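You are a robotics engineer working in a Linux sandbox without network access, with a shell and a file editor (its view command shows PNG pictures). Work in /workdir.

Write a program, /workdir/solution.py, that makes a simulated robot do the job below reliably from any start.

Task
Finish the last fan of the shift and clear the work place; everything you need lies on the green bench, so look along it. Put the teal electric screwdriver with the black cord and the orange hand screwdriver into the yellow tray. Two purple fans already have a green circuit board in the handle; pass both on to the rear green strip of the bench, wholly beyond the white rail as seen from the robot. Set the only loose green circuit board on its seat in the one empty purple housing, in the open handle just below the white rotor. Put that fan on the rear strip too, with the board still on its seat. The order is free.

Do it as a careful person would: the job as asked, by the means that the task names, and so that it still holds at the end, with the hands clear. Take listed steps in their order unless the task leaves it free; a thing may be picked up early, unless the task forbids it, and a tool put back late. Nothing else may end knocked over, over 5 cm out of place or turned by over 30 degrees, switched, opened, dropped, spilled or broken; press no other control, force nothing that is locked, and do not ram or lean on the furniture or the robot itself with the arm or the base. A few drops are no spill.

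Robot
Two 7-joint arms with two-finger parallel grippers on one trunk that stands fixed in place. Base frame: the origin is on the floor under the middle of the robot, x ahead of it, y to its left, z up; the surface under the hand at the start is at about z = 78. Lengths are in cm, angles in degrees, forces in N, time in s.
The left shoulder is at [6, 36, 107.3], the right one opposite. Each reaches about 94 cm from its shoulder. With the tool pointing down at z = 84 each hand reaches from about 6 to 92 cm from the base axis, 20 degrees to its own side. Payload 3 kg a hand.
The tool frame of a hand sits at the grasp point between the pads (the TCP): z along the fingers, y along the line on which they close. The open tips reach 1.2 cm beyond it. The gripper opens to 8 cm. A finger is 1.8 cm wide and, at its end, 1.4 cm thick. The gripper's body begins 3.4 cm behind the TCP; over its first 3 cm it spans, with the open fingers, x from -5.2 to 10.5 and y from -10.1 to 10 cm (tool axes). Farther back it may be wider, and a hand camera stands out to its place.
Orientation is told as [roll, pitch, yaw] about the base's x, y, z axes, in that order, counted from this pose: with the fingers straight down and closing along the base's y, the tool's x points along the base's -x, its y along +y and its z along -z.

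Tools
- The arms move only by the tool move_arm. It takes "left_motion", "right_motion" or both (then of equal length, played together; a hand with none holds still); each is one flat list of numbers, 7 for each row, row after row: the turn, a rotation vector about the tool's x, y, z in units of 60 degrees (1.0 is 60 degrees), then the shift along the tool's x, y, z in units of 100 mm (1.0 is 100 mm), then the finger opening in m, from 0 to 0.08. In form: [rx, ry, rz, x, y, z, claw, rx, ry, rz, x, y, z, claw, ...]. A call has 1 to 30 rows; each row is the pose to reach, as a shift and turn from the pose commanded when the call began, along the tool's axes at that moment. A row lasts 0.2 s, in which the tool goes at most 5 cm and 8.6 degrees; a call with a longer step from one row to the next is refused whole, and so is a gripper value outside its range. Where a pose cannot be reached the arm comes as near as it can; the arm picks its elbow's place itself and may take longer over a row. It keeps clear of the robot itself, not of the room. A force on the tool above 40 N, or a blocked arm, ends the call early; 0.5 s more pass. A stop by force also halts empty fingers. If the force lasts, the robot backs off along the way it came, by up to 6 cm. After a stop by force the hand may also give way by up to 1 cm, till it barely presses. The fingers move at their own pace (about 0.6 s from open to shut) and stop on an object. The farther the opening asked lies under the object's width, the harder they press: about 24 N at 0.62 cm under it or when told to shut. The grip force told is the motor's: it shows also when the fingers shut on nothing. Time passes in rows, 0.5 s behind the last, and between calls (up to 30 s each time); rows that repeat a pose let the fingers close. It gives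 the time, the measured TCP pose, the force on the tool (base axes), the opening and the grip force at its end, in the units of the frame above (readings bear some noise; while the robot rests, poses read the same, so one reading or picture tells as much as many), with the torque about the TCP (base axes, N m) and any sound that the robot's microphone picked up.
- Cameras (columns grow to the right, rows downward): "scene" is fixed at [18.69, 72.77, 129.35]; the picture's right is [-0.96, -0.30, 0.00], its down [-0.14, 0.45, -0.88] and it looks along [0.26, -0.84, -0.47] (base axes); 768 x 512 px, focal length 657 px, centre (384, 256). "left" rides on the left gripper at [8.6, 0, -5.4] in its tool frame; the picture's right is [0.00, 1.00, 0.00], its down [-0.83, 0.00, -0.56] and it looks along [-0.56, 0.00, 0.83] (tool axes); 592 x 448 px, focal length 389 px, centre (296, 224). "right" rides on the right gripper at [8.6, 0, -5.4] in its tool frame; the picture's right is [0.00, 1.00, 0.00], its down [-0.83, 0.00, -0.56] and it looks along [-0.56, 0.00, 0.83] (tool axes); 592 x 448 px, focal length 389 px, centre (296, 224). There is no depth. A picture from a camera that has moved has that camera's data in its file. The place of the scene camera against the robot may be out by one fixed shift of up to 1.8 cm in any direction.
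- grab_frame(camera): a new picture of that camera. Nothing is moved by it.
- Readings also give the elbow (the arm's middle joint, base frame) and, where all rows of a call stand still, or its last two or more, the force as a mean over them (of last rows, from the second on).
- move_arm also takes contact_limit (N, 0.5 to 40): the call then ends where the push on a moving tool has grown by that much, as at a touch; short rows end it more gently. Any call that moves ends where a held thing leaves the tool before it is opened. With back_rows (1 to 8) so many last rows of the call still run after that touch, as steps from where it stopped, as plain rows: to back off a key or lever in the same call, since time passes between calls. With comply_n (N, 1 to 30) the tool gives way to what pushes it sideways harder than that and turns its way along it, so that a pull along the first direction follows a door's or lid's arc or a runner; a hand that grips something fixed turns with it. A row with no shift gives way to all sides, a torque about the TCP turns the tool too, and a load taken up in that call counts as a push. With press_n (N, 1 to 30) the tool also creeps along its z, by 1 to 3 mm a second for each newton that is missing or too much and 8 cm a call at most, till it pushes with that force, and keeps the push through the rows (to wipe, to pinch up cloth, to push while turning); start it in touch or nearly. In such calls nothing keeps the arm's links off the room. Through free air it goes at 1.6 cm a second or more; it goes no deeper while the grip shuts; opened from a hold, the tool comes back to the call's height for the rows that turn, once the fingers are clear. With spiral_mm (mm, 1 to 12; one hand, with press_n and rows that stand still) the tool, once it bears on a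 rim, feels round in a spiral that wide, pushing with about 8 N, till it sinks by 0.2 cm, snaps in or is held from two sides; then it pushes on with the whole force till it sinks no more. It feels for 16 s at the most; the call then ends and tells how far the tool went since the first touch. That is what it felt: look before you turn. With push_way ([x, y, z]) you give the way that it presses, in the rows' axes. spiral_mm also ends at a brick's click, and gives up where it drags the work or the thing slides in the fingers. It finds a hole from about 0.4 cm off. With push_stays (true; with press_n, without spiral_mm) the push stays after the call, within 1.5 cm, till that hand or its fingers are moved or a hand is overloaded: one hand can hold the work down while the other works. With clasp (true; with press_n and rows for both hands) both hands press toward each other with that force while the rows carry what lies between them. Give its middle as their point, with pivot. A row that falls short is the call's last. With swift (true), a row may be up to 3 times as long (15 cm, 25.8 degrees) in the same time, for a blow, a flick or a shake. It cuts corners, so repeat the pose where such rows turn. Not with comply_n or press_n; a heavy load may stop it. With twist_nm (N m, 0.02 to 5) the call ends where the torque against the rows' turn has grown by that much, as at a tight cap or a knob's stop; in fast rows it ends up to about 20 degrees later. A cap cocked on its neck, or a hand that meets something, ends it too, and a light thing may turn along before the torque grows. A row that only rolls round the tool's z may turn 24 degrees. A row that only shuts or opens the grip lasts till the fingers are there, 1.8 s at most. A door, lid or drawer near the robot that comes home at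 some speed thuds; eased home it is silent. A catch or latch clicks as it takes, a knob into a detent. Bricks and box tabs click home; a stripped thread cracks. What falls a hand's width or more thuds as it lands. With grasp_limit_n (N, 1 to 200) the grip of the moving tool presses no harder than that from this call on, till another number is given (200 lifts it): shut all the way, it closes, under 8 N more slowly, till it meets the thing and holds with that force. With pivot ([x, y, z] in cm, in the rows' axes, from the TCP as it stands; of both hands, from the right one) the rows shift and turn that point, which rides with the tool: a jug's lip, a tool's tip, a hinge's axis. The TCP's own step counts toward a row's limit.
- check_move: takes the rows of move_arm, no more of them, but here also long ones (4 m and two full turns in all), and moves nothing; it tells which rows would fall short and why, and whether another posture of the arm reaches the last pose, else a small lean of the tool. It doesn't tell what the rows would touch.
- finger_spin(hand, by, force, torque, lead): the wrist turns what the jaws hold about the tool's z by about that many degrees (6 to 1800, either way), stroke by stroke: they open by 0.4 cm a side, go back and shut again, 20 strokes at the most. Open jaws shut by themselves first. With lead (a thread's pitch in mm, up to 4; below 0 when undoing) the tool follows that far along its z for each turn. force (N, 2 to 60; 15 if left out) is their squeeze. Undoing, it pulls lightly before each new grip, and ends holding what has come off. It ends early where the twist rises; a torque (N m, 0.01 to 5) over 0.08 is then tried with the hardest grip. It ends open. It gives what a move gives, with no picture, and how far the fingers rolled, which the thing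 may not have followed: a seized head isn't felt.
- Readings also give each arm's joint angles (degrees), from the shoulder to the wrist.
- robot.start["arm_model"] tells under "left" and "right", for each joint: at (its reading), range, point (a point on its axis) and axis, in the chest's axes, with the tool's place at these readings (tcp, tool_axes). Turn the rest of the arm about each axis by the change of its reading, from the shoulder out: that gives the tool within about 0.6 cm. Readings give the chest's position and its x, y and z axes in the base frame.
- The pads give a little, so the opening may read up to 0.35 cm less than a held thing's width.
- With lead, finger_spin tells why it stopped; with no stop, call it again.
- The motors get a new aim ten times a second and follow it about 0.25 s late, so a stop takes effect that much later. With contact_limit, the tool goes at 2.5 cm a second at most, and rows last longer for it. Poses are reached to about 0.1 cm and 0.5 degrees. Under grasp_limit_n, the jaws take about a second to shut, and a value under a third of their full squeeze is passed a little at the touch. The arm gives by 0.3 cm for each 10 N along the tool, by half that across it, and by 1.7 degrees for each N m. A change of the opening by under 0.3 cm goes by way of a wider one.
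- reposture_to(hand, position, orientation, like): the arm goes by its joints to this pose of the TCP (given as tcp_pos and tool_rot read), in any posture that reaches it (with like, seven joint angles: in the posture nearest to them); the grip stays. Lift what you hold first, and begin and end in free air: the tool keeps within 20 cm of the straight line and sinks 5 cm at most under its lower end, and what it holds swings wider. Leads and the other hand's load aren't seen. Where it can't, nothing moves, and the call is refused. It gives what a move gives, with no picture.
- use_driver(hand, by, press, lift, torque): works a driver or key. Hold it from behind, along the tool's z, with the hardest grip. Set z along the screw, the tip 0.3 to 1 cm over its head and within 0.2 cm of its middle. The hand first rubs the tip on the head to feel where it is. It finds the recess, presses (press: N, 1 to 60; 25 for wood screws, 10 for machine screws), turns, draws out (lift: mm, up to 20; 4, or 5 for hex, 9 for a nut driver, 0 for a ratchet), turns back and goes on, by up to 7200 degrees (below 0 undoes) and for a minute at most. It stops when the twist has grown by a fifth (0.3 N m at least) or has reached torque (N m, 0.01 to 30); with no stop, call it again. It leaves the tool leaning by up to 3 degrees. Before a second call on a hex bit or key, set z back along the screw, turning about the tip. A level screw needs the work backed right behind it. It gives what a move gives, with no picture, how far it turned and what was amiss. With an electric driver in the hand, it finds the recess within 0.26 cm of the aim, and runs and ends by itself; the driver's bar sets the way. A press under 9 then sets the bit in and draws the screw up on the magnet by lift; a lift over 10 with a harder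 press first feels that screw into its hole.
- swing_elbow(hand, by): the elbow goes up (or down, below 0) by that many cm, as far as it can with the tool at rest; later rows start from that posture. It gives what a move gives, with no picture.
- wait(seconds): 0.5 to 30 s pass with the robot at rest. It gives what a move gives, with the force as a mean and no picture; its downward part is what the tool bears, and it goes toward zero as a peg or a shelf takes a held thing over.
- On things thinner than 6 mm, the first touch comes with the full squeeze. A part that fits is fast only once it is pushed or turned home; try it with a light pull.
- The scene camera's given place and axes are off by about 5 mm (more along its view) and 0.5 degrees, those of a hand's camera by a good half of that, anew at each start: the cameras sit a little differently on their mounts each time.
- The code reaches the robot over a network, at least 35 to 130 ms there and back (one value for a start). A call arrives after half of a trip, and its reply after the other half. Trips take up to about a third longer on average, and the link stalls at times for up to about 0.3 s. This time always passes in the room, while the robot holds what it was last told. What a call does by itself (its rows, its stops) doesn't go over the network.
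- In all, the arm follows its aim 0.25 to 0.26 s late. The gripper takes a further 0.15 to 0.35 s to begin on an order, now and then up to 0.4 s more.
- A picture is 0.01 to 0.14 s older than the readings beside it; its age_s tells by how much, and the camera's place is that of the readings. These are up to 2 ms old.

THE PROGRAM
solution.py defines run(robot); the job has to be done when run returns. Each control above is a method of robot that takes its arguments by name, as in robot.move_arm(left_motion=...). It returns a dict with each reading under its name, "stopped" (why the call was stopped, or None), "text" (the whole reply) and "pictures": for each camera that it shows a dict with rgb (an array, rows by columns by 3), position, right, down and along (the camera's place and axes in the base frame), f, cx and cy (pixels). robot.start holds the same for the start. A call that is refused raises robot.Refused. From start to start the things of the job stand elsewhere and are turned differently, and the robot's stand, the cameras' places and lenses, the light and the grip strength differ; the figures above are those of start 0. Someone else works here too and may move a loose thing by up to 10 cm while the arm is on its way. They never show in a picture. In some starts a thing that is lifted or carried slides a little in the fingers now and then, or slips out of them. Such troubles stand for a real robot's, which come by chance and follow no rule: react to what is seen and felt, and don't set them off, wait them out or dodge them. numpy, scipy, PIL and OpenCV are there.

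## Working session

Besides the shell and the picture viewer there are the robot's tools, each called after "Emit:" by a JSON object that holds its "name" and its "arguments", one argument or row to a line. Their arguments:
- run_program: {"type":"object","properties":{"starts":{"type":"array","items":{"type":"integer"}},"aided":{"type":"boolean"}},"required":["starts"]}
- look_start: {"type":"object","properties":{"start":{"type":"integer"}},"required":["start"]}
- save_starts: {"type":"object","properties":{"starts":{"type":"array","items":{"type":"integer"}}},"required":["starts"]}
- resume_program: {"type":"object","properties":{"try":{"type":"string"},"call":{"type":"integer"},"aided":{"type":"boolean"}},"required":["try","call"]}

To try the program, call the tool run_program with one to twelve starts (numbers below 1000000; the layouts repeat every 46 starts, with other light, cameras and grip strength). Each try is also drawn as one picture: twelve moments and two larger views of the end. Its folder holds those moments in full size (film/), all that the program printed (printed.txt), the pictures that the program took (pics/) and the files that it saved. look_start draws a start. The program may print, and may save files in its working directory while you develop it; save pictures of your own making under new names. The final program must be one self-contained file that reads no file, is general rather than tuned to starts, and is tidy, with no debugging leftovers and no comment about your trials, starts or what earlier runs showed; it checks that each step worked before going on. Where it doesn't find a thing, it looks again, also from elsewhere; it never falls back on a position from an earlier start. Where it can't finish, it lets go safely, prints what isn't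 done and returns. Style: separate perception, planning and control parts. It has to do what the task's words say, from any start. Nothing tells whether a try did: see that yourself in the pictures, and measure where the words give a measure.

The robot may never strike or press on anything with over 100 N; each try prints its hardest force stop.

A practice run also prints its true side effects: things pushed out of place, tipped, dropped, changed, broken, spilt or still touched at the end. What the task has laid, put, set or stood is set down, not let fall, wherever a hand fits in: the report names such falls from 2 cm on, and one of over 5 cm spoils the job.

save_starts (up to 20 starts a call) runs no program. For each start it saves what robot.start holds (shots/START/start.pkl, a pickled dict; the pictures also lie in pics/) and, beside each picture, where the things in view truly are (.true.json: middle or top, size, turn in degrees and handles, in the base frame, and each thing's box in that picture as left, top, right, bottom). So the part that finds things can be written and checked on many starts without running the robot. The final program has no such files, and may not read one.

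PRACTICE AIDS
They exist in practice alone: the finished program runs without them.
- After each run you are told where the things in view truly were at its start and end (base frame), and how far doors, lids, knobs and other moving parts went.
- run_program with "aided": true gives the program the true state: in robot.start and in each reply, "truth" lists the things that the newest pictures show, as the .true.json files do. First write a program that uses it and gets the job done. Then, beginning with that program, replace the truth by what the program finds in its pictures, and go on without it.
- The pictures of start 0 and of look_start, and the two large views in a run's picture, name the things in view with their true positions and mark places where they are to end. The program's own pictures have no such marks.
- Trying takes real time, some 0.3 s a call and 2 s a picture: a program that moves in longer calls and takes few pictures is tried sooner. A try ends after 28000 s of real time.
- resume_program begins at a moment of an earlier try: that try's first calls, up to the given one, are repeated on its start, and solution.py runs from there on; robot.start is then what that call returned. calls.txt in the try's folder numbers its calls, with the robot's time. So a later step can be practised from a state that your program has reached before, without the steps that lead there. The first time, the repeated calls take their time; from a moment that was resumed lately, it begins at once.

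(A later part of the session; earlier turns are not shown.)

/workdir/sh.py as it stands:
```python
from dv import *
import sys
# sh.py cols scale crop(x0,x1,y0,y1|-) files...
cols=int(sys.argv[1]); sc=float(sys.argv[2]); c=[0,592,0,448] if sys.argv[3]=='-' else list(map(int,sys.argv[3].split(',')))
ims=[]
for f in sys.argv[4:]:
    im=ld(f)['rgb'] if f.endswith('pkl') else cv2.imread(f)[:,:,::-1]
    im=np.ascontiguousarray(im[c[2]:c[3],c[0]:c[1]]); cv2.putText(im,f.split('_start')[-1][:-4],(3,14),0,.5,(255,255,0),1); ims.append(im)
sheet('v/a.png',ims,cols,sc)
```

```bash
cd /workdir && for s in 1 2 3 4 5; do echo == $s; grep -E "seat_board|board_in_hand|fan_under|seated|mount_from|TROUBLE.*(board|right)" runs/025_start$s/log.txt | cut -c1-150 | sed 's/(-1.23 -0.60 1.47|180.0 6.0 -0.0)/g/'; done
```

```text
== 1
 389    mount_from_fan [v22 v23 v24 ..4] (41.73 17.58 78.00|53.7 -0.0 0.0) => fit0.96(41.75 17.56 78.00|53.8 0.0 0.0)
 409 > seat_board  right None
 472    board_in_hand v30 g => (-1.04 -0.58 1.62|179.7 2.9 1.6)
 472    fan_under_hand v30 (41.75 17.56 78.00|53.8 0.0 0.0) => (41.80 17.62 78.04|53.9 0.0 0.0)
 554    board_in_hand v31 (-1.04 -0.58 1.62|179.7 2.9 1.6) => (-1.17 -0.63 1.63|179.8 8.6 -0.6)
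 554    fan_under_hand v31 (41.80 17.62 78.04|53.9 0.0 0.0) => (41.88 18.09 77.96|56.9 0.0 0.0)
 607    seated False (-0.28 -0.20 0.33|-3.0 0.4 0.6)
 607 > seat_board  right True
 655    board_in_hand v36 g => (-1.13 -0.64 1.62|179.6 7.4 -0.9)
 655    fan_under_hand v36 (41.80 18.64 78.01|60.6 -0.0 0.0) => (41.76 18.70 78.06|59.2 -0.0 0.0)
 708    seated True (-0.09 -0.02 0.01|0.3 0.7 0.7)
1174    seated True (-0.07 -0.03 0.04|-1.1 0.4 0.6)
1275    seated True (-0.06 -0.04 0.05|-1.1 0.4 0.5)
== 2
 329    mount_from_fan [v19 v20 v21 ..4] (46.87 2.45 78.00|132.1 -0.0 0.0) => fit0.97(46.92 2.46 78.00|132.4 0.0 0.0)
 348 > seat_board  left None
 398    board_in_hand v27 g => (-1.20 -0.57 1.42|179.6 6.7 -0.2)
 398    fan_under_hand v27 (46.92 2.46 78.00|132.4 0.0 0.0) => (46.91 2.47 78.04|132.7 0.0 0.0)
 482    board_in_hand v28 (-1.20 -0.57 1.42|179.6 6.7 -0.2) => (-1.20 -0.58 1.45|179.6 6.2 -0.2)
 482    fan_under_hand v28 (46.91 2.47 78.04|132.7 0.0 0.0) => (46.57 2.52 78.04|134.6 0.0 0.0)
 527    seated True (-0.05 -0.08 0.05|0.1 -0.2 0.3)
== 3
 363    mount_from_fan [v22 v23 v24 ..4] (31.94 4.43 78.00|-91.4 -0.0 0.0) => fit0.97(31.93 4.45 78.00|-91.3 0.0 0.0)
 390 > seat_board  right None
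 443    board_in_hand v30 g => (-1.18 -0.58 1.52|179.7 5.8 0.0)
 443    fan_under_hand v30 (31.93 4.45 78.00|-91.3 0.0 0.0) => None
 443  ! seat_board Trouble the held board or the fan under it is not where it should be
 443    TROUBLE Trouble the held board or the fan under it is not where it should be (30.53 5.88 86.42|87.7 -24.0 -7.6) [40, 13, 8, 150, -48, -10, 10]
 500 > seat_board  right None
 543    board_in_hand v37 g => (-1.23 -0.54 1.53|-179.1 6.7 1.8)
 543    fan_under_hand v37 (31.21 4.50 78.00|-78.7 -0.0 0.0) => (31.23 4.45 77.99|-78.5 -0.0 0.0)
 599    board_in_hand v38 (-1.23 -0.54 1.53|-179.1 6.7 1.8) => (-1.20 -0.56 1.58|-179.2 6.2 1.1)
 599    fan_under_hand v38 (31.23 4.45 77.99|-78.5 -0.0 0.0) => (31.61 4.26 78.04|-76.8 -0.0 0.0)
 649    seated True (-0.06 -0.05 0.06|0.3 0.7 0.9)
1123    seated True (-0.03 0.03 0.05|0.0 1.3 0.7)
1466    seated True (-0.06 0.02 0.00|-0.1 0.9 -0.8)
1653    seated True (-0.05 0.03 0.03|-0.2 1.0 -0.7)
== 4
 345    mount_from_fan [v22 v23 v24 ..4] (43.37 14.49 78.00|-68.4 -0.0 0.0) => fit0.97(43.39 14.48 78.00|-68.5 0.0 0.0)
 369 > seat_board  right None
 417    board_in_hand v30 g => (-1.18 -0.59 1.44|-179.6 6.7 0.5)
 417    fan_under_hand v30 (43.39 14.48 78.00|-68.5 0.0 0.0) => (43.42 14.43 78.05|-68.2 0.0 0.0)
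 482    board_in_hand v31 (-1.18 -0.59 1.44|-179.6 6.7 0.5) => (-1.19 -0.58 1.42|-179.7 6.3 0.2)
 482    fan_under_hand v31 (43.42 14.43 78.05|-68.2 0.0 0.0) => (43.77 14.18 78.04|-67.5 0.0 0.0)
 521    seated False (-0.17 -0.02 0.19|1.4 6.2 0.1)
 521 > seat_board  right True
 564    board_in_hand v36 g => (-1.23 -0.57 1.53|-179.6 6.0 1.1)
 564    fan_under_hand v36 (44.06 13.99 78.05|-64.5 -0.0 0.0) => (44.09 14.00 78.06|-64.6 -0.0 0.0)
 610    seated True (-0.04 -0.02 0.01|0.5 1.6 0.2)
 974    seated True (-0.07 0.04 0.11|0.2 0.0 0.4)
== 5
 366    mount_from_fan [v22 v23 v24 ..4] (46.82 7.30 78.00|-133.8 -0.0 0.0) => fit0.93(46.84 7.36 78.00|-133.6 0.0 0.0)
 390 > seat_board  right None
 434    board_in_hand v30 g => (-1.22 -0.57 1.45|-179.8 5.9 1.1)
 434    fan_under_hand v30 (46.84 7.36 78.00|-133.6 0.0 0.0) => None
 434  ! seat_board Trouble the held board or the fan under it is not where it should be
 434    TROUBLE Trouble the held board or the fan under it is not where it should be (46.88 9.66 86.34|45.5 -24.1 -7.6) [44, 25, 0, 125, -50, 9, 49]
 488 > seat_board  right None
 530    board_in_hand v39 g => (-1.37 -0.58 1.39|-179.9 7.0 1.3)
 530    fan_under_hand v39 (40.69 12.41 78.00|-116.2 -0.0 0.0) => (40.76 12.38 77.98|-115.9 -0.0 0.0)
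 611    board_in_hand v40 (-1.37 -0.58 1.39|-179.9 7.0 1.3) => (-1.37 -0.57 1.39|-179.8 7.1 1.7)
 611    fan_under_hand v40 (40.76 12.38 77.98|-115.9 -0.0 0.0) => (40.93 12.32 78.04|-120.9 -0.0 0.0)
 659    seated False (-0.03 -0.13 0.18|2.4 0.8 -5.7)
 659 > seat_board  right True
 686  ! seat_board FellShort the right arm fell short
 686    TROUBLE FellShort the right arm fell short (40.57 14.25 83.11|59.6 4.9 5.6) [27, 37, 29, 109, -17, 45, 5]
 732    seated False (-0.03 -0.13 0.20|1.9 0.9 -5.7)
 733 > seat_board  right True
 779  ! seat_board Trouble the fingers met 0.0 cm instead of 0.9 cm
 826    seated True (-0.03 0.03 0.03|0.0 0.1 0.3)
 902    TROUBLE Slipped stopped in row 11 (right hand): the held thing left the tool; the commanded pose is now the measured one (50.41 5.77 84.31|151
1329    seated True (-0.06 -0.07 0.05|0.6 -0.8 -0.3)
```

```bash
cd /workdir && cat t37.py; R=runs/025_start6; python sh.py 3 0.75 - $R/v31.pkl $R/v41.pkl $R/v42.pkl $R/v43.pkl $R/v51.pkl $R/v52.pkl $R/v53.pkl $R/v58.pkl $R/v59.pkl
```

```text
from dv import *
import sys
S=build(*ALL); ims=[]
for f in sys.argv[1:]:
    d=ld(f); v=view(S,d,d['mount'])
    if d['width']<2: ims.append(cv2.resize(d['rgb'][130:400,160:430],(400,400),interpolation=cv2.INTER_CUBIC)); continue
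    sc,p=S.search(S.FAN,[v],lambda s:np.ones(len(s),bool))[0]; F=S.refine(S.FAN,[v],p).pose
    a=(-3,3,-3.5,2.5,0.015); ims.append(grid(rectify(v,F,3.3,*a),*a,g=1,a=.15))
sheet('v/a.png',ims,3)
```

View /workdir/v/a.png

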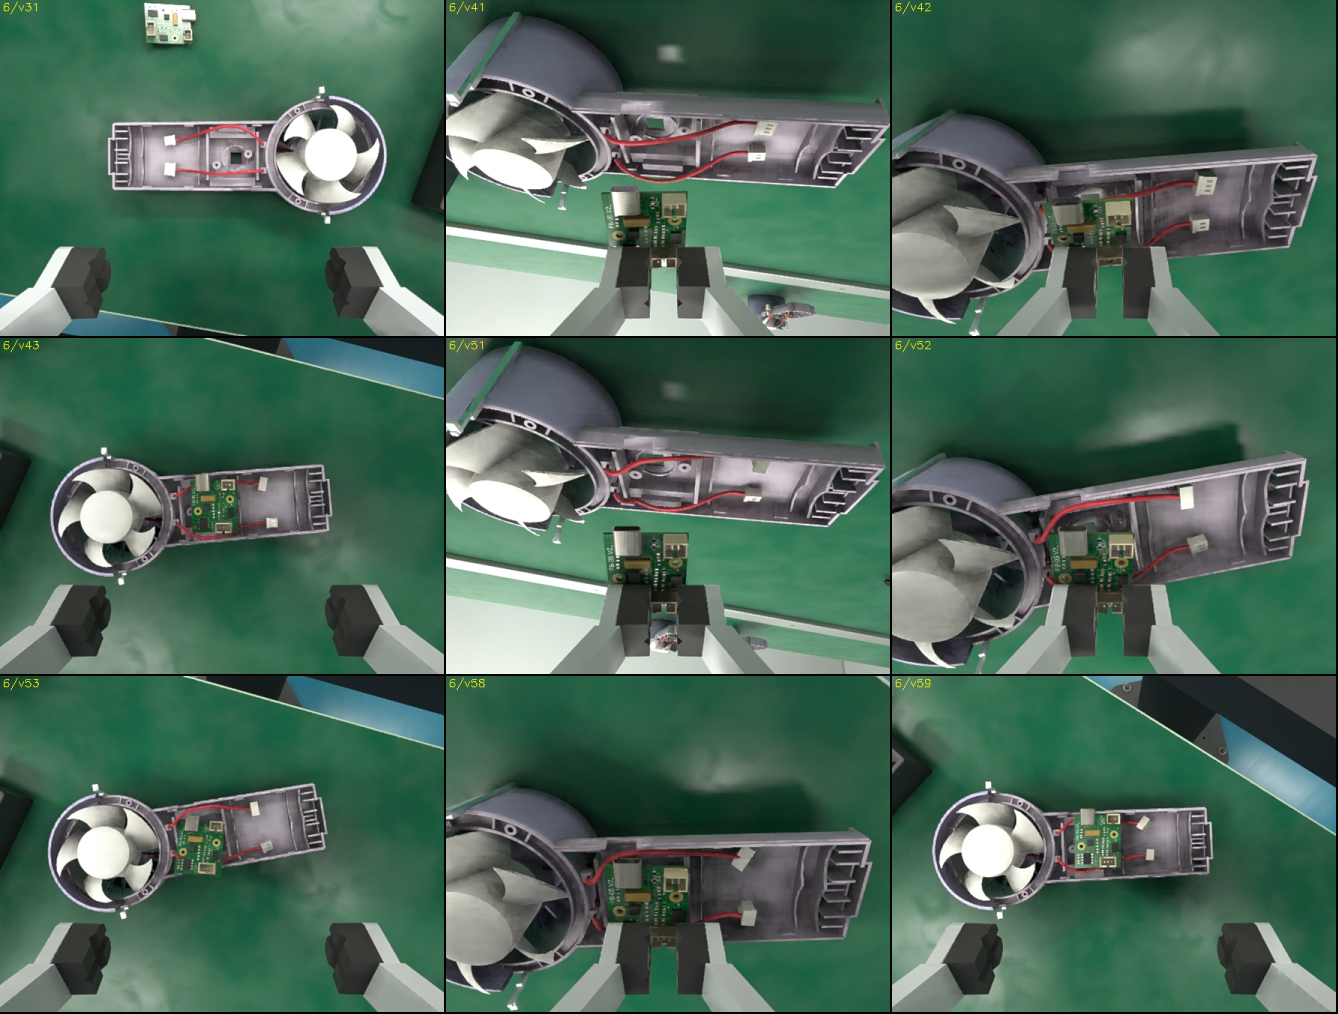

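```bash
cd /workdir && ls runs | tr '\n' ' '; for r in 013 014 015 016 017 018 019 020 021 022; do d=$(ls -d runs/${r}_* | head -1); echo "=== $d"; awk '/^def run\(/{f=1} f' $d/solution.py | head -32 | cut -c1-210; done 2>/dev/null | head -150
```

```text
002_start0 003_start0 004_start0 005_start0 006_start0 007_start0 008_start0 009_start0 010_start1 011_start1 012_start10 012_start11 012_start15 012_start17 012_start2 012_start3 012_start4 012_start5 012_start7 012_start8 013_start0 013_start2 014_start2 015_start0 015_start2 015_start3 016_start0 017_start0 018_start0 018_start2 018_start3 019_start0 019_start2 020_start0 020_start3 021_start2 021_start4 022_start2 022_start4 023_start0 023_start3 024_start3 025_start1 025_start2 025_start3 025_start4 025_start5 025_start6 === runs/013_start0
def run(robot):
    arms={s:Arm(robot,s) for s in ('left','right')}
    L,R=arms['left'],arms['right']
    for o in robot.start['truth']: TR[o['name']]=o
    park={'left':pose(42,58,112),'right':pose(42,-58,112)}
    L.travel(park['left']); R.travel(pose(40,-10,116,0,20)); R.picture()
    o=TR['current fan housing']; F=pose(*o['centre'][:2],78,o['yaw'])
    arm=R
    if TR['circuit board']['centre'][1]+F.pos[1]>0: R.travel(park['right']); arm=L
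    F=calibrate(arm,F)
    arm.fingers(1.2)
    F,v=refit(arm,F,F.yaw+90,'f0')
    for side,sweep in ((1,85),(-1,60)):
        p=reds(v,F); p=p[(abs(p[:,1]+1.2)<0.9)&(p[:,0]*side>0)&(abs(p[:,0])<2.2)]
        x=p[:,0].mean(); log('lead',side,x.round(2),len(p))
        paths=[lead_path(F,side,x,fl,sweep) for fl in (0,180)]
        def ok(path):
            q=[arm.kinematics.inverse(p) for p in path[::3]]
            return -99 if any(a is None for a in q) or np.abs(np.diff(q,axis=0)).max()>60 else arm.kinematics.slack(*path[::3],path[-1])
        path=max(paths,key=ok); log(' slack',[round(ok(p)) for p in paths])
        arm.travel(path[0].raised(1.5)); arm.settle(path[0].raised(1.5),0.08)
        arm.move(path[0].raised(0.15),step=0.4); arm.settle(path[0],0.05); arm.picture(f'at{side}')
        arm.fingers(0,8)
        arm.move(*path[1:]); arm.picture(f'out{side}')
        arm.fingers(1.2); arm.move(arm.aim.raised(2.5),step=0.6)
        F,v=refit(arm,F,F.yaw+90,f'f{side}'); tlog(F,'wide display plug','narrow motor plug')
    # board
    arm.fingers(4)
    for k in range(2):
        o=TR['circuit board']; v=look(arm,o['centre'],18,o['yaw']+180,0)
    o=TR['circuit board']
    sc,p=search(BOARD,[v],near(np.array(o['centre']),2))[0]
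=== runs/014_start2
def run(robot):
    L=Arm(robot,'left'); R=Arm(robot,'right')
    arm=L if L.width<1 else R
    def s(n):
        arm.picture(n); o=TR['current fan housing']; p=TR['wide display plug']; log(n,arm.width,o['centre'],o['yaw'],o['tilt'],p['centre'],arm.force)
    arm.opening=0; s('a')
    arm.fingers(1.2); s('b')
    arm.move(arm.aim.raised(1.2),step=0.6); s('c')
    arm.move(arm.aim.raised(1.3),step=0.6); s('d')
    arm.move(arm.aim.raised(3)); s('e')
    arm.travel(pose(44.3,0.2,86.6,-138.1,34.2)); s('f')
=== runs/015_start0
def run(robot):
    arm,F=begin(robot)
    F,v=refit(arm,F,F.yaw,'f0')
    F,v=do_lead(arm,F,v,1,105,85,pull=0.1)
    F,v=do_lead(arm,F,v,-1,60,60)
    G=pick_board(arm,F)
    F2,G2=over_seat(arm,F,G)
    pickle.dump((arm.side,arm.mount,(*F2.pos,F2.yaw),(*G2.pos,G2.yaw,G2.pitch,G2.roll)),open('state.pkl','wb'))
    drop(arm,F2,G2); check(arm,F)
=== runs/016_start0
def run(robot):
    arm,F=resume(robot,'015_start0/f-1')
    F,v=refit(arm,F,F.yaw)
    for g in (0.12,0.15,0.2,0.25,0.3,0.4):
        arm.fingers(1.2); arm.fingers(g); r=robot.wait(seconds=1); log(g,arm.width,r[arm.side+'_gripper_width'],r[arm.side+'_grip_force'])
    G=pick_socket(arm,F,[56.4,-17.9,78.4])
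    F2,G2=over_seat(arm,F,G)
    drop(arm,F2,G2,(0,0,0.08),1.5); check(arm,F)
=== runs/017_start0
def run(robot):
    arm,F=resume(robot,'015_start0/f0')
    F,v=refit(arm,F,F.yaw)
    for k,(g,tw) in enumerate(((0.2,0),(0.18,0),(0.16,0),(0.2,20))):
        p=reds(v,F); p=p[(abs(p[:,1]+1.2)<0.9)&(p[:,0]>0)&(abs(p[:,0])<2.2)]; x=p[:,0].mean()
        path=lead_path(F,1,x,0,60,60)[:6]
        arm.opening=1.2
        arm.travel(path[0].raised(2.0)); arm.move(path[0].raised(0.15),step=0.4); arm.settle(path[0],0.07,3)
        arm.fingers(g); w=arm.width; gf=robot.wait(seconds=0.5)[arm.side+'_grip_force']
        if tw: path=[replace(p,yaw=p.yaw+tw) if i==0 else p@pose(0,0,0,tw) for i,p in enumerate(path)]
        arm.move(*path); arm.picture(f'up{k}'); log(g,tw,x.round(2),w,gf,arm.width); tlog(F,'wide display plug')
        arm.move(*path[::-1]); arm.fingers(1.2); arm.move(arm.aim.raised(2.5),step=0.6)
        F,v=refit(arm,F,F.yaw,f'f{k}'); tlog(F,'wide display plug')
=== runs/018_start0
def run(robot):
    arm,F=begin(robot)
    F,v=refit(arm,F,F.yaw,'f0')
    F,v=do_lead(arm,F,v,1,105,85,pull=0.1)
    F,v=do_lead(arm,F,v,-1,60,60)
    G=pick_socket(arm,F,TR['circuit board']['centre'])
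    F2,G2=over_seat(arm,F,G)
    drop(arm,F2,G2,(0,0,0.08),1.5); check(arm,F)
=== runs/019_start0
def run(robot):
    arm,F=begin(robot)
    for k,dy in enumerate((0,180)): look(arm,F.world([0,-1,3.6]),14,F.yaw+dy,55,f'side{k}')
    path=[edge_pose(*p) for p in [(0.3,0,6,30),(0.3,0,3.5,30),(1.3,0,3.5,22),(1.6,0,3.75,18),(2.3,-0.3,3.75,12),(2.3,-0.3,3.75,-4),(1.9,0,3.72,-4),(1.83,0,3.5,0)]]
    G=pick2(arm,F,path)
    arm.travel(F@path[0]@G); arm.settle(F@path[0]@G,0.08,2); F=watch(arm,F,G,'s0')
    for k,p in enumerate(path[1:]):
        arm.move(F@p@G,step=0.25,turn=2); arm.settle(F@p@G,0.08,2); F=watch(arm,F,G,f's{k+1}')
    arm.settle(F@path[-1]@G,0.04,4)
    arm.move(F@edge_pose(1.83,0,3.12,0)@G,step=0.1); watch(arm,F,G,'s8')
    arm.fingers(1.5); arm.picture('s9'); arm.move(arm.aim.raised(3),step=0.4)
    check(arm,F)
=== runs/020_start0
def run(robot):
    arm,F=begin(robot)
    path=[corner(*p) for p in [(0.2,-2.0,5.5,30,8),(0.2,-2.0,3.35,30,8),(0.7,-2.0,3.2,25,8),(1.45,-2.0,3.2,20,8),(1.5,-2.05,3.65,15,0),(2.05,-2.6,3.72,12,0),(2.05,-2.6,3.72,-3,0),(1.88,-2.0,3.7,-3,0)]]
    end=[corner(*p) for p in [(1.9,-1.95,3.48,-5,6),(1.85,-2.3,3.45,-5,6),(1.78,-2.5,3.1,0,0)]]
    G=pick3(arm,F,path,probe=True)
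    arm.travel(F@path[0]@G); arm.settle(F@path[0]@G,0.08,2); watch(arm,F,G,'s0'); F0=F
    for k,p in enumerate(path[1:]):
        arm.move(F@p@G,step=0.25,turn=2); arm.settle(F@p@G,0.08,2); F1=watch(arm,F,G,f's{k+1}'); tlog(F0,'current fan housing')
        if k>=5: F=F1
    for k,p in enumerate(end):
        arm.move(F@p@G,step=0.1,turn=1.5); watch(arm,F,G,f't{k}')
    arm.fingers(1.3); arm.picture('t3'); arm.move(arm.aim.raised(3),step=0.4)
    check(arm,F)
=== runs/021_start2
def run(robot):
    arm,F=begin(robot)
    k=0
    for gz in (0.3,0.22,0.15):
        for gx in (-0.95,-1.1,-1.27):
            grip_trial(arm,k,gx,gz,8); k+=1
=== runs/022_start2
def run(robot):
    path=[corner(*p) for p in [(0.2,-2.0,5.5,30,8),(0.2,-2.0,3.35,30,8),(0.7,-2.0,3.2,25,8),(1.45,-2.0,3.2,20,8),(1.5,-2.05,3.65,15,0),(2.15,-2.6,3.74,12,0),(2.15,-2.6,3.74,-3,0),(1.88,-2.0,3.7,-3,0)]]
    end=[corner(*p) for p in [(1.9,-1.95,3.48,-5,6),(1.85,-2.3,3.45,-5,6),(1.8,-2.5,3.12,0,0)]]
    arm,F=begin2(robot,path)
    G=pick4(arm)
    arm.travel(F@path[0]@G); arm.settle(F@path[0]@G,0.08,2); _,G=watch(arm,F,G,'s0'); F0=F
    for k,p in enumerate(path[1:]):
        arm.move(F@p@G,step=0.25,turn=2); arm.settle(F@p@G,0.08,2); F1,G1=watch(arm,F,G,f's{k+1}'); tlog(F0,'current fan housing')
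        if k>=5: F,G=F1,G1
    for k,p in enumerate(end):
        arm.move(F@p@G,step=0.1,turn=1.5); watch(arm,F,G,f't{k}')
    arm.fingers(1.3); arm.picture('t3'); arm.move(arm.aim.raised(3),step=0.4)
    check(arm,F)
```

```bash
cd /workdir && cat dev_lib.py | cut -c1-220; for d in 013_start0 013_start2 015_start0 015_start2 015_start3 016_start0 017_start0 018_start0 018_start2 018_start3; do echo == $d; cut -c1-170 runs/$d/log.txt | head -16; done
```

```text
import pickle, time
TR={}
_picture=Arm.picture
def picture(arm,name=None):
    r=arm.robot.grab_frame(camera=arm.side); p=r['pictures'][arm.side]
    for o in r.get('truth') or []: TR[o['name']]=o
    if name:
        d={k:np.array(p[k]) for k in ['rgb','position','right','down','along','f','cx','cy']}
        d.update(truth=r.get('truth'),side=arm.side,width=arm.width,tool=[*arm.tool.pos,arm.tool.yaw,arm.tool.pitch,arm.tool.roll],mount=arm.mount.copy())
        pickle.dump(d,open(name+'.pkl','wb'))
    return View(p,arm.tool,arm.width,arm.mount)
Arm.picture=picture
LOG=open('log.txt','w')
def log(*a): print(*a,file=LOG,flush=True)
def fmt(p): return '(%.3f %.3f %.3f | %.1f %.1f %.1f)'%(*p.pos,p.yaw,p.pitch,p.roll)
def near(p,r): return lambda pts: np.linalg.norm(pts-p[:2],axis=1)<r
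def look(arm,target,span,yaw,slant,name=None):
    for dy in (0,20,-20,40,-40,60,-60,90,-90,130,-130,180):
        v=viewpoint(target,span,yaw+dy,slant)
        if arm.kinematics.slack(v,v.at_height(max(v.pos[2],TRAVEL_Z)))>0:
            arm.travel(v); return arm.picture(name)
    raise Trouble('no view')
def slide(edges,v,F,rng=0.9,st=0.07):
    g=np.arange(-rng,rng+.01,st); sh=np.array([[x,y,0] for x in g for y in g]); s=np.zeros(len(sh))
    for e in edges:
        a,b=(v.sample(e.layer,v.project(F.world(e.points+k*e.normals)[None]+sh[:,None])) for k in (.05,-.05))
        s+=np.clip(a-b,-.15,.15).sum(1)
    return F.shifted(sh[s.argmax()])
def calibrate(arm,F):
    vs=[look(arm,F.world([0,-0.5,3]),16,F.yaw+dy,sl) for dy,sl in ((180,0),(90,25),(0,0),(-90,25))]
    singles=[snap_outline(FAN.edges,[v],F,0.9,LEVEL) for v in vs]
    P=np.vstack([e.points for e in FAN.edges])[::5]
    uv=[v.project(f.pose.world(P)) for v,f in zip(vs,singles)]
    x=least_squares(lambda x: np.r_[np.concatenate([(v.project(pose(x[0],x[1],78,x[2]).world(P),x[3:])-u).ravel() for v,u in zip(vs,uv)]),x[3:]*[3,3,3,30,30,30]],np.r_[F.pos[:2],F.yaw,np.zeros(6)]).x
    arm.mount[:]=x[3:]
    f=fit_outline(FAN.edges,vs,pose(x[0],x[1],78,x[2]),FLAT,(.12,.07,.05),True)
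    log('cal',[round(s.support,2) for s in singles],round(f.support,2),arm.mount.round(2))
    return f.pose
def refit(arm,F,yaw,name=None,edges=FAN.edges):
    arm.opening=8.0
    v=look(arm,F.world([0,-0.5,3]),16,yaw,0,name)
    sc,p=search(FAN,[v],near(F.world([*HEAD,0]),8))[0]
    f=snap_outline(edges,[v],p,0.7,LEVEL,(-3,0,3))
    log('fan',round(sc,2),round(f.support,2),fmt(F.inverse()@f.pose))
    return f.pose,v
def tlog(F,*names):
    for n in names:
        o=TR.get(n)
        if o: log('   T',n,F.local(o['centre']).round(2),None if 'yaw' not in o else round(wrap(o['yaw']-F.yaw)),o.get('tilt'),o.get('foot_top_z'))
def reds(v,F,z=4.0):
    r,c=np.nonzero((v.layers['red']>0.5)&v.clear)
    return F.local(v.onto_level(np.c_[c,r],F.pos[2]+z))
ANCH={1:np.array([0.92,1.12,3.55]),-1:np.array([-0.7,1.12,3.55])}
def lead_path(F,side,x,flip,sweep,yaw,lift=27,pull=0.0,y=-1.2):
    pinch=pose(x,y,3.72+TIP_LENGTH,90+flip)
    rel=pose(*ANCH[side]).inverse()@pinch
    up=[pose(*ANCH[side],0,0,-a)@rel for a in np.linspace(0,lift,6)]
    out=[]
    for t in np.linspace(0,1,int(sweep/5)+1)[1:]:
        tip=pose(*ANCH[side],side*sweep*t,0,-lift)@rel.shifted([0,-pull*t,0])@pose(0,0,-0.9)
        out.append(replace(tip,yaw=tip.yaw-side*(sweep-yaw)*t)@pose(0,0,0.9))
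    return [F@p for p in up+out]
def path_slack(arm,path):
    q=[arm.kinematics.inverse(p) for p in path[::3]+path[-1:]]
    return -99 if any(a is None for a in q) or np.abs(np.diff(q,axis=0)).max()>60 else arm.kinematics.slack(*path[::3],path[-1])
def do_lead(arm,F,v,side,sweep,yaw,gap=0.18,**kw):
    p=reds(v,F); p=p[(abs(p[:,1]+1.2)<0.9)&(p[:,0]*side>0)&(abs(p[:,0])<2.2)]
    x=p[:,0].mean()
    paths=[lead_path(F,side,x,fl,sweep,yaw,**kw) for fl in (0,180)]
    sl=[path_slack(arm,p) for p in paths]; path=paths[int(np.argmax(sl))]; log('lead',side,x.round(2),len(p),np.round(sl))
    arm.opening=1.2
    arm.travel(path[0].raised(2.0))
    arm.move(path[0].raised(0.15),step=0.4); arm.settle(path[0],0.07,3); arm.picture(f'at{side}')
    arm.fingers(gap); w=arm.width
    arm.move(*path[1:6]); arm.picture(f'up{side}')
    arm.move(*path[6:]); arm.picture(f'out{side}'); log('  w',w,arm.width); tlog(F,'current fan housing')
    arm.fingers(1.0); arm.move(arm.aim.raised(2.5),step=0.6)
    F,v=refit(arm,F,F.yaw,f'f{side}'); tlog(F,'wide display plug' if side>0 else 'narrow motor plug')
    p=reds(v,F,3.75); p=p[(p[:,0]*side>0)&(p[:,0]>-1.55)&(p[:,0]<1.9)&(p[:,1]<1.5)&(p[:,1]>-3)]; log('  lowest y',p[:,1].min().round(2) if len(p) else None)
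    return F,v
def begin(robot):
    arms={s:Arm(robot,s) for s in ('left','right')}
    L,R=arms['left'],arms['right']
    for o in robot.start['truth']: TR[o['name']]=o
    park={'left':pose(42,58,112),'right':pose(42,-58,112)}
    L.travel(park['left']); R.travel(pose(40,-10,116,0,20)); R.picture()
    o=TR['current fan housing']; F=pose(*o['centre'][:2],78,o['yaw'])
    arm=R
    if TR['circuit board']['centre'][1]+F.pos[1]>0: R.travel(park['right']); arm=L
    return arm,calibrate(arm,F)
def pick_board(arm,F,gx=-0.4,gz=0.95):
    arm.opening=4
    for k in range(2):
        o=TR['circuit board']; v=look(arm,o['centre'],18,o['yaw']+180,0)
    o=TR['circuit board']
    sc,p=search(BOARD,[v],near(np.array(o['centre']),2))[0]
    f=snap_outline(BOARD.edges,[v],p@BOARD.rest,0.3,LEVEL); B=f.pose; log('board',round(sc,2),round(f.support,2),fmt(B))
    grips=[pose(gx,0,gz,fl) for fl in (180,0)]
    G=max(grips,key=lambda g:min(15,arm.kinematics.slack(B@g,F@SEAT@g)))
    arm.travel((B@G).raised(5)); v2=arm.picture('hover')
    f=fit_outline(BOARD.edges,[v,v2],B,LEVEL); log('board hover',round(f.support,2),fmt(f.pose)); B=f.pose
    arm.move((B@G).raised(0.3),contact_limit=5); arm.settle(B@G,0.06); arm.picture('pre')
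    arm.fingers(0,8); log('width',arm.width,arm.force); arm.picture('grip')
    arm.move(arm.aim.raised(2),step=0.5)
    return G
def over_seat(arm,F,G):
    over=F@SEAT@G
    arm.travel(over.raised(8)); v1=arm.picture('o8')
    arm.move(over.raised(3)); v2=arm.picture('o3')
    h=fit_outline(BOARD.edges,[v2],arm.tool@G.inverse(),np.array([1,1,1,0,1,0])); G2=(arm.tool.inverse()@h.pose).inverse(); log('held',round(h.support,2),fmt(G2),fmt(G)); G2=G
    for vs in ([v2],[v1]):
        f=fit_outline(FAN.edges,vs,F,LEVEL); log('fan under',round(f.support,2),fmt(F.inverse()@f.pose))
    return f.pose,G2
def drop(arm,F2,G2,off=(0,0,1.1),gap=3.5):
    goal=F2@SEAT.shifted(off)@G2
    arm.move(goal.raised(0.2),step=0.5); arm.settle(goal,0.025); log('at',fmt(goal.inverse()@arm.tool),arm.force); arm.picture('drop0')
    arm.fingers(gap); arm.picture('drop1')
    arm.move(arm.aim.raised(3),step=0.6)
def check(arm,F):
    F,v=refit(arm,F,F.yaw,'end0',FAN_SHELL); v2=look(arm,F.world([0,-0.5,3]),15,F.yaw+90,25,'end1')
    f=fit_outline(FAN_SHELL,[v,v2],F,LEVEL)
    b=snap_outline(BOARD.edges,[v,v2],F@SEAT,0.4,FREE); log('seated',round(b.support,2),fmt((f.pose@SEAT).inverse()@b.pose)); tlog(F,'circuit board')
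def resume(robot,f):
    d=pickle.load(open('/workdir/runs/'+f+'.pkl','rb')); arm=Arm(robot,d['side']); arm.mount[:]=d['mount']; arm.opening=arm.width
    for o in d['truth']+list(robot.start.get('truth') or []): TR[o['name']]=o
    o=TR['current fan housing']; return arm,pose(*o['centre'][:2],78,o['yaw'])
def pick_socket(arm,F,B0,gx=-0.95,gz=0.22):
    arm.opening=1.7
    v=look(arm,B0,18,TR['circuit board']['yaw']+180,0); B0=TR['circuit board']['centre']; v=look(arm,B0,18,TR['circuit board']['yaw']+180,0)
    sc,p=search(BOARD,[v],near(np.array(B0),2))[0]
    f=snap_outline(BOARD.edges,[v],p@BOARD.rest,0.3,LEVEL); B=f.pose; log('board',round(sc,2),round(f.support,2),fmt(B))
    grips=[pose(gx,-0.6,gz+TIP_LENGTH,fl) for fl in (180,0)]
    G=max(grips,key=lambda g:min(0,arm.kinematics.slack(B@g,F@SEAT@g)))
    arm.travel((B@G).raised(4)); v2=arm.picture('hover')
    f=fit_outline(BOARD.edges,[v,v2],B,LEVEL); log('board hover',round(f.support,2),fmt(f.pose)); B=f.pose
    arm.move(B@G.raised(0.5),contact_limit=5); arm.settle(B@G.raised(0.5),0.08); arm.move(B@G); arm.settle(B@G,0.06); arm.picture('pre')
    arm.fingers(0,8); log('width',arm.width,arm.force); arm.picture('grip')
    arm.move(arm.aim.raised(2),step=0.5)
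    return G
def edge_pose(ex,dy,ez,pitch): return pose(ex,-0.76+dy,ez,0,pitch)@pose(-1.61,0,0.1)
def pick2(arm,F,path,gx=-0.9,gz=0.28,force=12):
    arm.opening=1.7
    for k in range(2):
        B0=TR['circuit board']['centre']; v=look(arm,B0,18,TR['circuit board']['yaw']+180,0)
    sc,p=search(BOARD,[v],near(np.array(B0),2))[0]
    f=snap_outline(BOARD.edges,[v],p@BOARD.rest,0.3,LEVEL); B=f.pose; log('board',round(sc,2),round(f.support,2),fmt(B))
    grips=[pose(gx,-0.6,gz+TIP_LENGTH,fl) for fl in (180,0)]
    sl=[arm.kinematics.slack(B@g,*[F@p@g for p in path]) for g in grips]; log('slack',np.round(sl))
    G=grips[int(np.argmax(np.minimum(sl,0)))]
    v1=look(arm,B.pos,14,B.yaw+90,35,'bside')
    arm.travel((B@G).raised(4)); v2=arm.picture('hover')
    f=fit_outline(BOARD.edges,[v,v1,v2],B,FREE); log('board hover',round(f.support,2),fmt(f.pose)); B=f.pose
    arm.move(B@G.raised(0.5),contact_limit=5); arm.settle(B@G.raised(0.5),0.08); arm.move(B@G); arm.settle(B@G,0.06); arm.picture('pre')
    log('pre',fmt(B.inverse()@arm.tool))
    arm.fingers(0,force); log('width',arm.width,arm.force,fmt(B.inverse()@arm.tool)); arm.picture('grip')
    arm.move(arm.aim.raised(2),step=0.5)
    return G
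def watch(arm,F,G,name):
    v=arm.picture(name)
    f=snap_outline(FAN_SHELL,[v],F,0.4,FLAT); log(name,'fan',round(f.support,2),fmt(F.inverse()@f.pose),arm.force)
    o=TR['circuit board']; b=F.inverse()@arm.tool@G.inverse(); log('    board',fmt(b),F.local(o['centre']).round(2),o.get('tilt'))
    return f.pose if f.support>0.5 else F
def corner(cx,cy,cz,pitch,roll,yaw=0): return pose(cx,cy,cz,yaw,pitch,roll)@pose(-1.61,1.42,0.1)
def find_board(arm):
    for k in range(2):
        B0=TR['circuit board']['centre']; v=look(arm,B0,16,TR['circuit board']['yaw']+180,0)
    sc,p=search(BOARD,[v],near(np.array(B0),2))[0]
    f=snap_outline(BOARD.edges,[v],p@BOARD.rest,0.3,LEVEL); B=f.pose
    v1=look(arm,B.pos,14,B.yaw+120,35,'bside'); v2=look(arm,B.pos,14,B.yaw+240,35,'bside2')
    f=fit_outline(BOARD.edges,[v,v1,v2],B,FREE); log('board',round(f.support,2),fmt(f.pose)); return f.pose
def pick3(arm,F,path,gx=-0.9,gz=0.3,probe=False):
    for attempt in range(3):
        arm.opening=1.5
        B=find_board(arm); pickle.dump([*B.pos,B.yaw,B.pitch,B.roll],open(f'B{attempt}.pk','wb'))
        grips=[pose(gx,-0.6,gz+TIP_LENGTH,fl) for fl in (180,0)]
        sl=[arm.kinematics.slack(B@g,*[F@p@g for p in path]) for g in grips]; log('slack',np.round(sl))
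        G=grips[int(np.argmax(np.minimum(sl,0)))]
        arm.travel(B@G.raised(2)); arm.move(B@G.raised(0.4),step=0.5); arm.settle(B@G.raised(0.4),0.08,3); arm.picture(f'ref{attempt}')
        if probe and attempt==0:
            for h in (0.2,0.12,0.06,0,-0.05,-0.1,-0.15,0.2):
                arm.play([Pose.of(arm.aim.pos+(B@G.raised(h)).pos-arm.tool.pos,arm.aim.rot)]*2); arm.picture(); log('  probe',h,fmt(B.inverse()@arm.tool),TR['circuit board']['tilt'],arm.force)
        arm.move(B@G,step=0.15); arm.settle(B@G,0.05); arm.picture('pre')
        log('pre',fmt(B.inverse()@arm.tool),TR['circuit board']['tilt'])
        arm.fingers(0,6); arm.picture('grip'); log('width',arm.width,arm.force,fmt(B.inverse()@arm.tool),TR['circuit board']['tilt'])
        arm.fingers(0,14); log('width',arm.width)
        arm.move(arm.aim.raised(2),step=0.5)
        if arm.width>0.7: return G
def find_board(arm,tag=''):
    while True:
        B0=TR['circuit board']['centre']; v=look(arm,B0,16,TR['circuit board']['yaw']+180,0)
        if np.linalg.norm(np.subtract(B0,TR['circuit board']['centre']))<1: break
    sc,p=search(BOARD,[v],near(np.array(B0),2))[0]
    f=snap_outline(BOARD.edges,[v],p@BOARD.rest,0.3,LEVEL); B=f.pose
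    v1=look(arm,B.pos,14,B.yaw+130,35,'bside'+tag); v2=look(arm,B.pos,14,B.yaw+230,35,'bsidf'+tag)
    f=max((fit_outline(BOARD.edges,[v,v1,v2],replace(B,pitch=p,roll=r),FREE) for p,r in ((12,0),(0,8),(0,-8))),key=lambda f:f.support)
    pickle.dump([*f.pose.pos,f.pose.yaw,f.pose.pitch,f.pose.roll],open(f'B{tag}.pk','wb'))
    log('board',round(f.support,2),fmt(f.pose)); return f.pose
def grip_trial(arm,k,gx,gz,force):
    arm.opening=1.5
    B=find_board(arm,str(k))
    grips=[pose(gx,-0.6,gz+TIP_LENGTH,fl) for fl in (180,0)]
    sl=[arm.kinematics.slack(B@g) for g in grips]
    G=grips[int(np.argmax(np.minimum(sl,0)))]
    arm.travel(B@G.raised(2)); arm.move(B@G.raised(0.45),step=0.5); arm.settle(B@G.raised(0.45),0.06,3); arm.picture(f'ref{k}')
    arm.play([replace(arm.aim,pos=arm.aim.pos-B.rot[:,2]*h) for h in (.15,.3,.4,.45)]); arm.picture()
    txt=f'  TRIAL {gx} {gz} {force} pre {fmt(B.inverse()@arm.tool)} tilt {TR["circuit board"]["tilt"]} F {arm.force[2]}'
    try:
        arm.fingers(0,force); txt+=f' w {arm.width} F {arm.force[2]}'
        arm.move(arm.aim.raised(2),step=0.5); arm.fingers(0,16); arm.picture(f'held{k}'); txt+=f' w {arm.width} tilt {TR["circuit board"]["tilt"]} z {TR["circuit board"]["centre"][2]}'
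        arm.move(arm.aim.raised(-1.85),step=0.5)
    except Trouble as e: txt+=' LOST'
    log(txt)
    try: arm.fingers(1.5)
    except Trouble: pass
    arm.move(arm.aim.raised(3),step=1)
G0=pose(-1.1,-0.6,0.28,0,-6)@pose(0,0,TIP_LENGTH,180)
def begin2(robot,path):
    arms={s:Arm(robot,s) for s in ('left','right')}
    L,R=arms['left'],arms['right']
    for o in robot.start['truth']: TR[o['name']]=o
    park={'left':pose(42,58,112),'right':pose(42,-58,112)}
    L.travel(park['left']); R.travel(pose(40,-10,116,0,20)); R.picture()
    o=TR['current fan housing']; F=pose(*o['centre'][:2],78,o['yaw'])
    o=TR['circuit board']; B=pose(*o['centre'][:2],78.44,o['yaw'],12)
    sl=[a.kinematics.slack(B@G0,*[F@p@G0 for p in path]) for a in (L,R)]; log('slack',np.round(sl))
    arm=R
    if sl[0]>sl[1]: R.travel(park['right']); arm=L
    return arm,calibrate(arm,F)
def pick4(arm):
    for attempt in range(3):
        arm.opening=1.5
        B=find_board(arm,str(attempt)); G=G0
        arm.travel(B@G.raised(2)); arm.move(B@G.raised(0.45),step=0.5); arm.settle(B@G.raised(0.45),0.06,3)
        arm.move(B@G,step=0.15); arm.settle(B@G,0.06,3); arm.picture('pre')
        log('pre',fmt((B@G).inverse()@arm.tool),TR['circuit board']['tilt'])
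        arm.fingers(0,8); log('width',arm.width,arm.force)
        arm.move(arm.aim.raised(2),step=0.5); arm.fingers(0,16)
        if arm.width>0.7: return G
def held(arm,v,G):
    f=snap_outline(HELD_BOARD,[v],arm.tool@G.inverse(),0.2,FREE); G2=f.pose.inverse()@arm.tool
    log('    held',round(f.support,2),fmt(G2)); return G2 if f.support>0.6 else G
def watch(arm,F,G,name):
    v=arm.picture(name)
    f=snap_outline(FAN_SHELL,[v],F,0.6,FLAT,(-3,0,3)); log(name,'fan',round(f.support,2),fmt(F.inverse()@f.pose),arm.force)
    o=TR['circuit board']; b=F.inverse()@arm.tool@G.inverse(); log('    board',fmt(b),F.local(o['centre']).round(2),o.get('tilt'))
    return (f.pose if f.support>0.5 else F),held(arm,v,G)
== 013_start0
cal [0.98, 0.97, 0.98, 0.95] 0.98 [0.08 0.19 0.02 0.06 0.1  0.02]
fan 0.76 0.59 (0.017 -0.533 -0.016 | -0.1 0.0 0.0)
lead 1 1.07 308
 slack [-99, -99]
fan 0.85 0.97 (0.087 0.786 0.056 | 0.1 0.0 0.0)
   T wide display plug [ 4.94 -1.11  1.86] -109 3 [79.5, 80.3]
   T narrow motor plug [-0.86 -4.68  2.76] 96 92 [80.5, 81.0]
lead -1 -1.73 272
 slack [22, -2]
fan 0.86 0.97 (-0.062 0.072 0.010 | -1.7 0.0 0.0)
   T wide display plug [ 4.95 -1.1   1.85] -107 2 [79.6, 80.3]
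   T narrow motor plug [-4.29 -1.96  1.55] -160 4 [79.3, 80.0]
board 0.97 0.99 (56.420 -17.918 78.512 | -155.6 12.0 0.0)
board hover 0.92 (56.415 -17.858 78.429 | -155.3 12.0 0.0)
width 2.74
held 0.61 (-0.212 0.142 1.013 | -179.3 -2.3 3.7)
== 013_start2
cal [0.86, 0.99, 0.67, 0.88] 0.84 [-0.19  0.23  0.26  0.04  0.28  0.06]
fan 0.79 0.99 (0.013 -0.025 -0.016 | -0.0 0.0 0.0)
lead 1 1.06 298
 slack [35, -99]
fan 0.72 0.26 (-1.353 -3.624 -0.342 | -19.4 0.0 0.0)
   T wide display plug [ 4.63 -2.86  3.46] -40 13 [80.6, 81.5]
   T narrow motor plug [ 0.35 -4.53  3.26] -158 89 [80.5, 81.3]
lead -1 -1.26 308
 slack [21, 13]
fan 0.94 0.99 (-1.556 -0.614 0.344 | -58.9 0.0 0.0)
   T wide display plug [ 4.11 -1.42  2.41] 18 1 [80.1, 80.8]
   T narrow motor plug [-0.92 -3.86  2.81] 59 90 [80.5, 81.0]
board 0.93 0.94 (60.808 -0.955 78.491 | -144.4 12.0 -0.0)
board hover 0.68 (60.870 -0.907 78.394 | -144.1 12.0 -0.0)
width 2.76
held 0.71 (-0.392 0.049 0.970 | -179.6 -0.8 1.8)
== 015_start0
cal [0.98, 0.98, 0.98, 0.96] 0.98 [0.05 0.17 0.04 0.02 0.22 0.08]
fan 0.96 1.0 (-0.011 -0.059 -0.041 | -0.0 0.0 0.0)
lead 1 1.07 291 [-99 -99]
  w 0.01 0.01
   T current fan housing [0.37 0.37 2.54] 3 0 [78.0, 83.0]
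fan 0.98 0.97 (0.196 0.549 0.012 | 4.4 0.0 0.0)
   T wide display plug [ 5.3  -0.71  2.63] -111 3 [80.3, 81.0]
  lowest y 0.67
lead -1 -1.76 251 [ 22. -99.]
  w 0.02 0.02
   T current fan housing [-0.12  0.11  2.53] -3 0 [78.0, 83.0]
fan 0.97 0.98 (-0.266 0.093 0.006 | -3.7 0.0 0.0)
   T narrow motor plug [-3.19 -1.82  1.72] 123 3 [79.3, 80.0]
  lowest y 0.76
board 0.99 0.99 (56.412 -17.915 78.462 | -155.6 12.0 0.0)
board hover 0.95 (56.412 -17.915 78.439 | -155.5 12.0 0.0)
== 015_start2
cal [1.0, 0.98, 0.97, 0.95] 0.91 [-0.2   0.24  0.25  0.02  0.32  0.12]
fan 0.95 0.98 (-0.012 -0.008 -0.017 | -0.0 0.0 0.0)
lead 1 1.06 264 [ 35. -99.]
  w 0.03 0.03
   T current fan housing [0.61 0.35 2.52] 5 0 [78.0, 83.0]
fan 0.97 0.98 (0.306 0.529 0.009 | 6.0 0.0 0.0)
   T wide display plug [5.79 0.69 2.61] -96 4 [80.3, 81.0]
  lowest y 0.61
lead -1 -1.79 288 [34. -2.]
  w 0.0 0.0
   T current fan housing [0.1  0.15 2.51] -2 0 [78.0, 83.0]
fan 0.58 0.13 (7.453 -7.135 -0.755 | 35.0 0.0 0.0)
   T narrow motor plug [-3.05  6.02  9.36] -131 17 [86.2, 87.0]
  lowest y None
board 0.85 0.86 (60.806 -0.951 78.518 | -144.4 12.0 -0.0)
board hover 0.53 (60.810 -0.949 78.608 | -144.4 12.0 -0.0)
== 015_start3
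cal [0.95, 0.98, 0.98, 0.95] 0.95 [-0.13 -0.08 -0.31  0.2   0.14  0.04]
fan 0.88 0.98 (0.006 -0.001 0.026 | -0.1 0.0 0.0)
lead 1 1.06 251 [21. 21.]
  w 0.0 0.0
   T current fan housing [0.56 0.25 2.47] 5 0 [78.0, 83.0]
fan 0.98 0.96 (0.198 0.515 -0.047 | 4.7 0.0 0.0)
   T wide display plug [ 4.22 -0.82  2.12] -50 2 [79.7, 80.5]
  lowest y 0.69
lead -1 -1.66 231 [18. 13.]
  w 0.02 0.02
   T current fan housing [-0.04  0.03  2.52] -1 0 [78.0, 83.0]
fan 0.61 0.08 (-3.583 2.582 0.466 | 139.4 0.0 0.0)
   T narrow motor plug [-0.85  4.29  4.26] 142 1 [82.4, 83.1]
  lowest y None
board 0.98 0.99 (53.683 0.715 78.513 | 171.0 12.0 0.0)
board hover 0.93 (53.682 0.709 78.458 | 171.1 12.0 0.0)
== 016_start0
fan 0.99 0.97 (-0.091 0.015 -0.017 | -0.7 0.0 0.0)
0.12 0.0 0.0 18.8
0.15 0.0 0.0 19.3
0.2 0.2 0.2 0.0
0.25 0.18 0.18 0.0
0.3 0.19 0.19 0.0
0.4 0.41 0.41 0.1
board 0.98 0.99 (56.420 -17.875 78.512 | -155.6 12.0 0.0)
board hover 0.96 (56.424 -17.882 78.452 | -155.8 12.0 0.0)
width 0.94 [0.  1.  0.2]
held 0.29 (-1.872 -1.225 2.044 | 16.5 -0.6 -2.6)
fan under 0.77 (0.107 0.001 -0.011 | -0.3 0.0 0.0)
fan under 0.94 (0.032 0.033 -0.050 | -0.4 0.0 0.0)
at (0.063 -0.064 0.065 | 0.3 -0.0 -0.5) [ 1.6 -0.2  1.9]
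fan 0.95 0.86 (0.072 0.034 -0.012 | 1.8 0.0 0.0)
seated 0.31 (0.088 0.377 -0.014 | 2.7 14.6 11.0)
== 017_start0
fan 0.97 0.98 (-0.081 -0.022 -0.008 | -0.2 0.0 0.0)
0.2 0 1.07 0.17 0.0 0.17
   T wide display plug [ 1.2  -4.29  4.11] -95 17 [81.7, 82.5]
fan 0.97 0.98 (0.182 -0.111 -0.021 | 1.2 0.0 0.0)
   T wide display plug [ 0.96 -4.43  2.93] -96 1 [80.5, 81.2]
0.18 0 1.09 0.16 0.4 0.16
   T wide display plug [ 1.18 -4.4   4.63] -96 4 [82.2, 82.9]
fan 0.97 0.97 (0.103 -0.012 0.003 | 0.5 0.0 0.0)
   T wide display plug [ 0.9  -4.37  2.93] -96 0 [80.5, 81.2]
0.16 0 1.1 0.18 0.0 0.18
   T wide display plug [ 1.21 -4.29  4.43] -95 3 [82.0, 82.7]
fan 0.96 0.97 (0.126 -0.001 0.004 | 2.2 0.0 0.0)
   T wide display plug [ 0.92 -4.33  2.92] -97 0 [80.5, 81.2]
0.2 20 1.11 0.29 0.1 0.17
   T wide display plug [ 2.06 -3.89  4.32] -87 6 [81.9, 82.7]
fan 0.88 0.55 (0.306 -0.323 -0.060 | 0.7 0.0 0.0)
== 018_start0
cal [0.99, 0.95, 0.96, 0.97] 0.96 [0.1  0.18 0.03 0.08 0.04 0.02]
fan 0.95 0.97 (0.008 0.013 0.005 | -0.0 0.0 0.0)
lead 1 1.06 274 [-99 -99]
  w 0.2 0.2
   T current fan housing [0.4  0.45 2.5 ] 3 0 [78.0, 83.0]
fan 0.98 0.96 (0.222 0.621 -0.034 | 3.4 0.0 0.0)
   T wide display plug [ 5.42 -1.01  3.33] -106 5 [80.9, 81.7]
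  lowest y 0.75
lead -1 -1.75 248 [ 22. -99.]
  w 0.2 0.2
   T current fan housing [-0.42 -0.18  2.53] -12 0 [78.0, 83.0]
fan 0.97 0.98 (-0.506 -0.109 0.043 | -12.8 0.0 0.0)
   T narrow motor plug [-4.   -2.7   2.49] -49 1 [80.2, 80.9]
  lowest y 0.74
board 0.98 0.99 (56.445 -17.923 78.511 | -155.5 12.0 0.0)
board hover 0.93 (56.438 -17.904 78.451 | -155.3 12.0 0.0)
== 018_start2
cal [1.0, 0.99, 0.98, 0.97] 0.92 [-0.23  0.25  0.23 -0.02  0.33  0.12]
fan 0.96 0.99 (-0.032 -0.034 -0.009 | 0.0 0.0 0.0)
lead 1 1.06 263 [ 35. -99.]
  w 0.17 0.18
   T current fan housing [-0.01  0.11  2.51] 2 0 [78.0, 83.0]
fan 0.95 0.98 (-0.169 0.339 -0.009 | 1.6 0.0 0.0)
   T wide display plug [ 0.88 -4.4   2.92] -96 14 [80.5, 81.3]
  lowest y -3.0
lead -1 -1.75 288 [32. -2.]
  w 0.18 0.18
   T current fan housing [-0.06 -0.03  2.52] -2 0 [78.0, 83.0]
fan 0.96 0.98 (-0.055 -0.025 0.030 | -1.9 0.0 0.0)
   T narrow motor plug [-4.65 -1.89  2.39] -126 3 [80.0, 80.7]
  lowest y 0.8
board 0.98 0.99 (60.863 -0.946 78.480 | -144.4 12.0 0.0)
board hover 0.97 (60.874 -0.962 78.522 | -144.3 12.0 0.0)
== 018_start3
cal [0.97, 0.97, 0.97, 0.94] 0.9 [-0.08 -0.07 -0.29  0.18 -0.08 -0.02]
fan 0.88 0.97 (0.016 -0.011 -0.003 | 0.0 0.0 0.0)
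lead 1 1.06 256 [21. 21.]
  w 0.21 0.19
   T current fan housing [0.05 0.16 2.5 ] 2 0 [78.0, 83.0]
fan 0.99 0.96 (-0.098 0.426 -0.033 | 3.2 0.0 0.0)
   T wide display plug [ 1.19 -4.21  2.94] -89 56 [80.5, 81.3]
  lowest y -2.98
lead -1 -1.77 246 [18. 13.]
  w 0.21 0.21
   T current fan housing [0.04 0.03 2.54] -2 0 [78.0, 83.0]
fan 0.45 0.0 (-9.850 2.772 0.036 | -8.2 0.0 0.0)
   T narrow motor plug [10.92 -4.34  9.  ] -86 6 [86.7, 87.4]
  lowest y None
board 0.98 0.99 (53.662 0.708 78.535 | 171.1 12.0 0.0)
board hover 0.92 (53.663 0.706 78.471 | 170.9 12.0 0.0)
```

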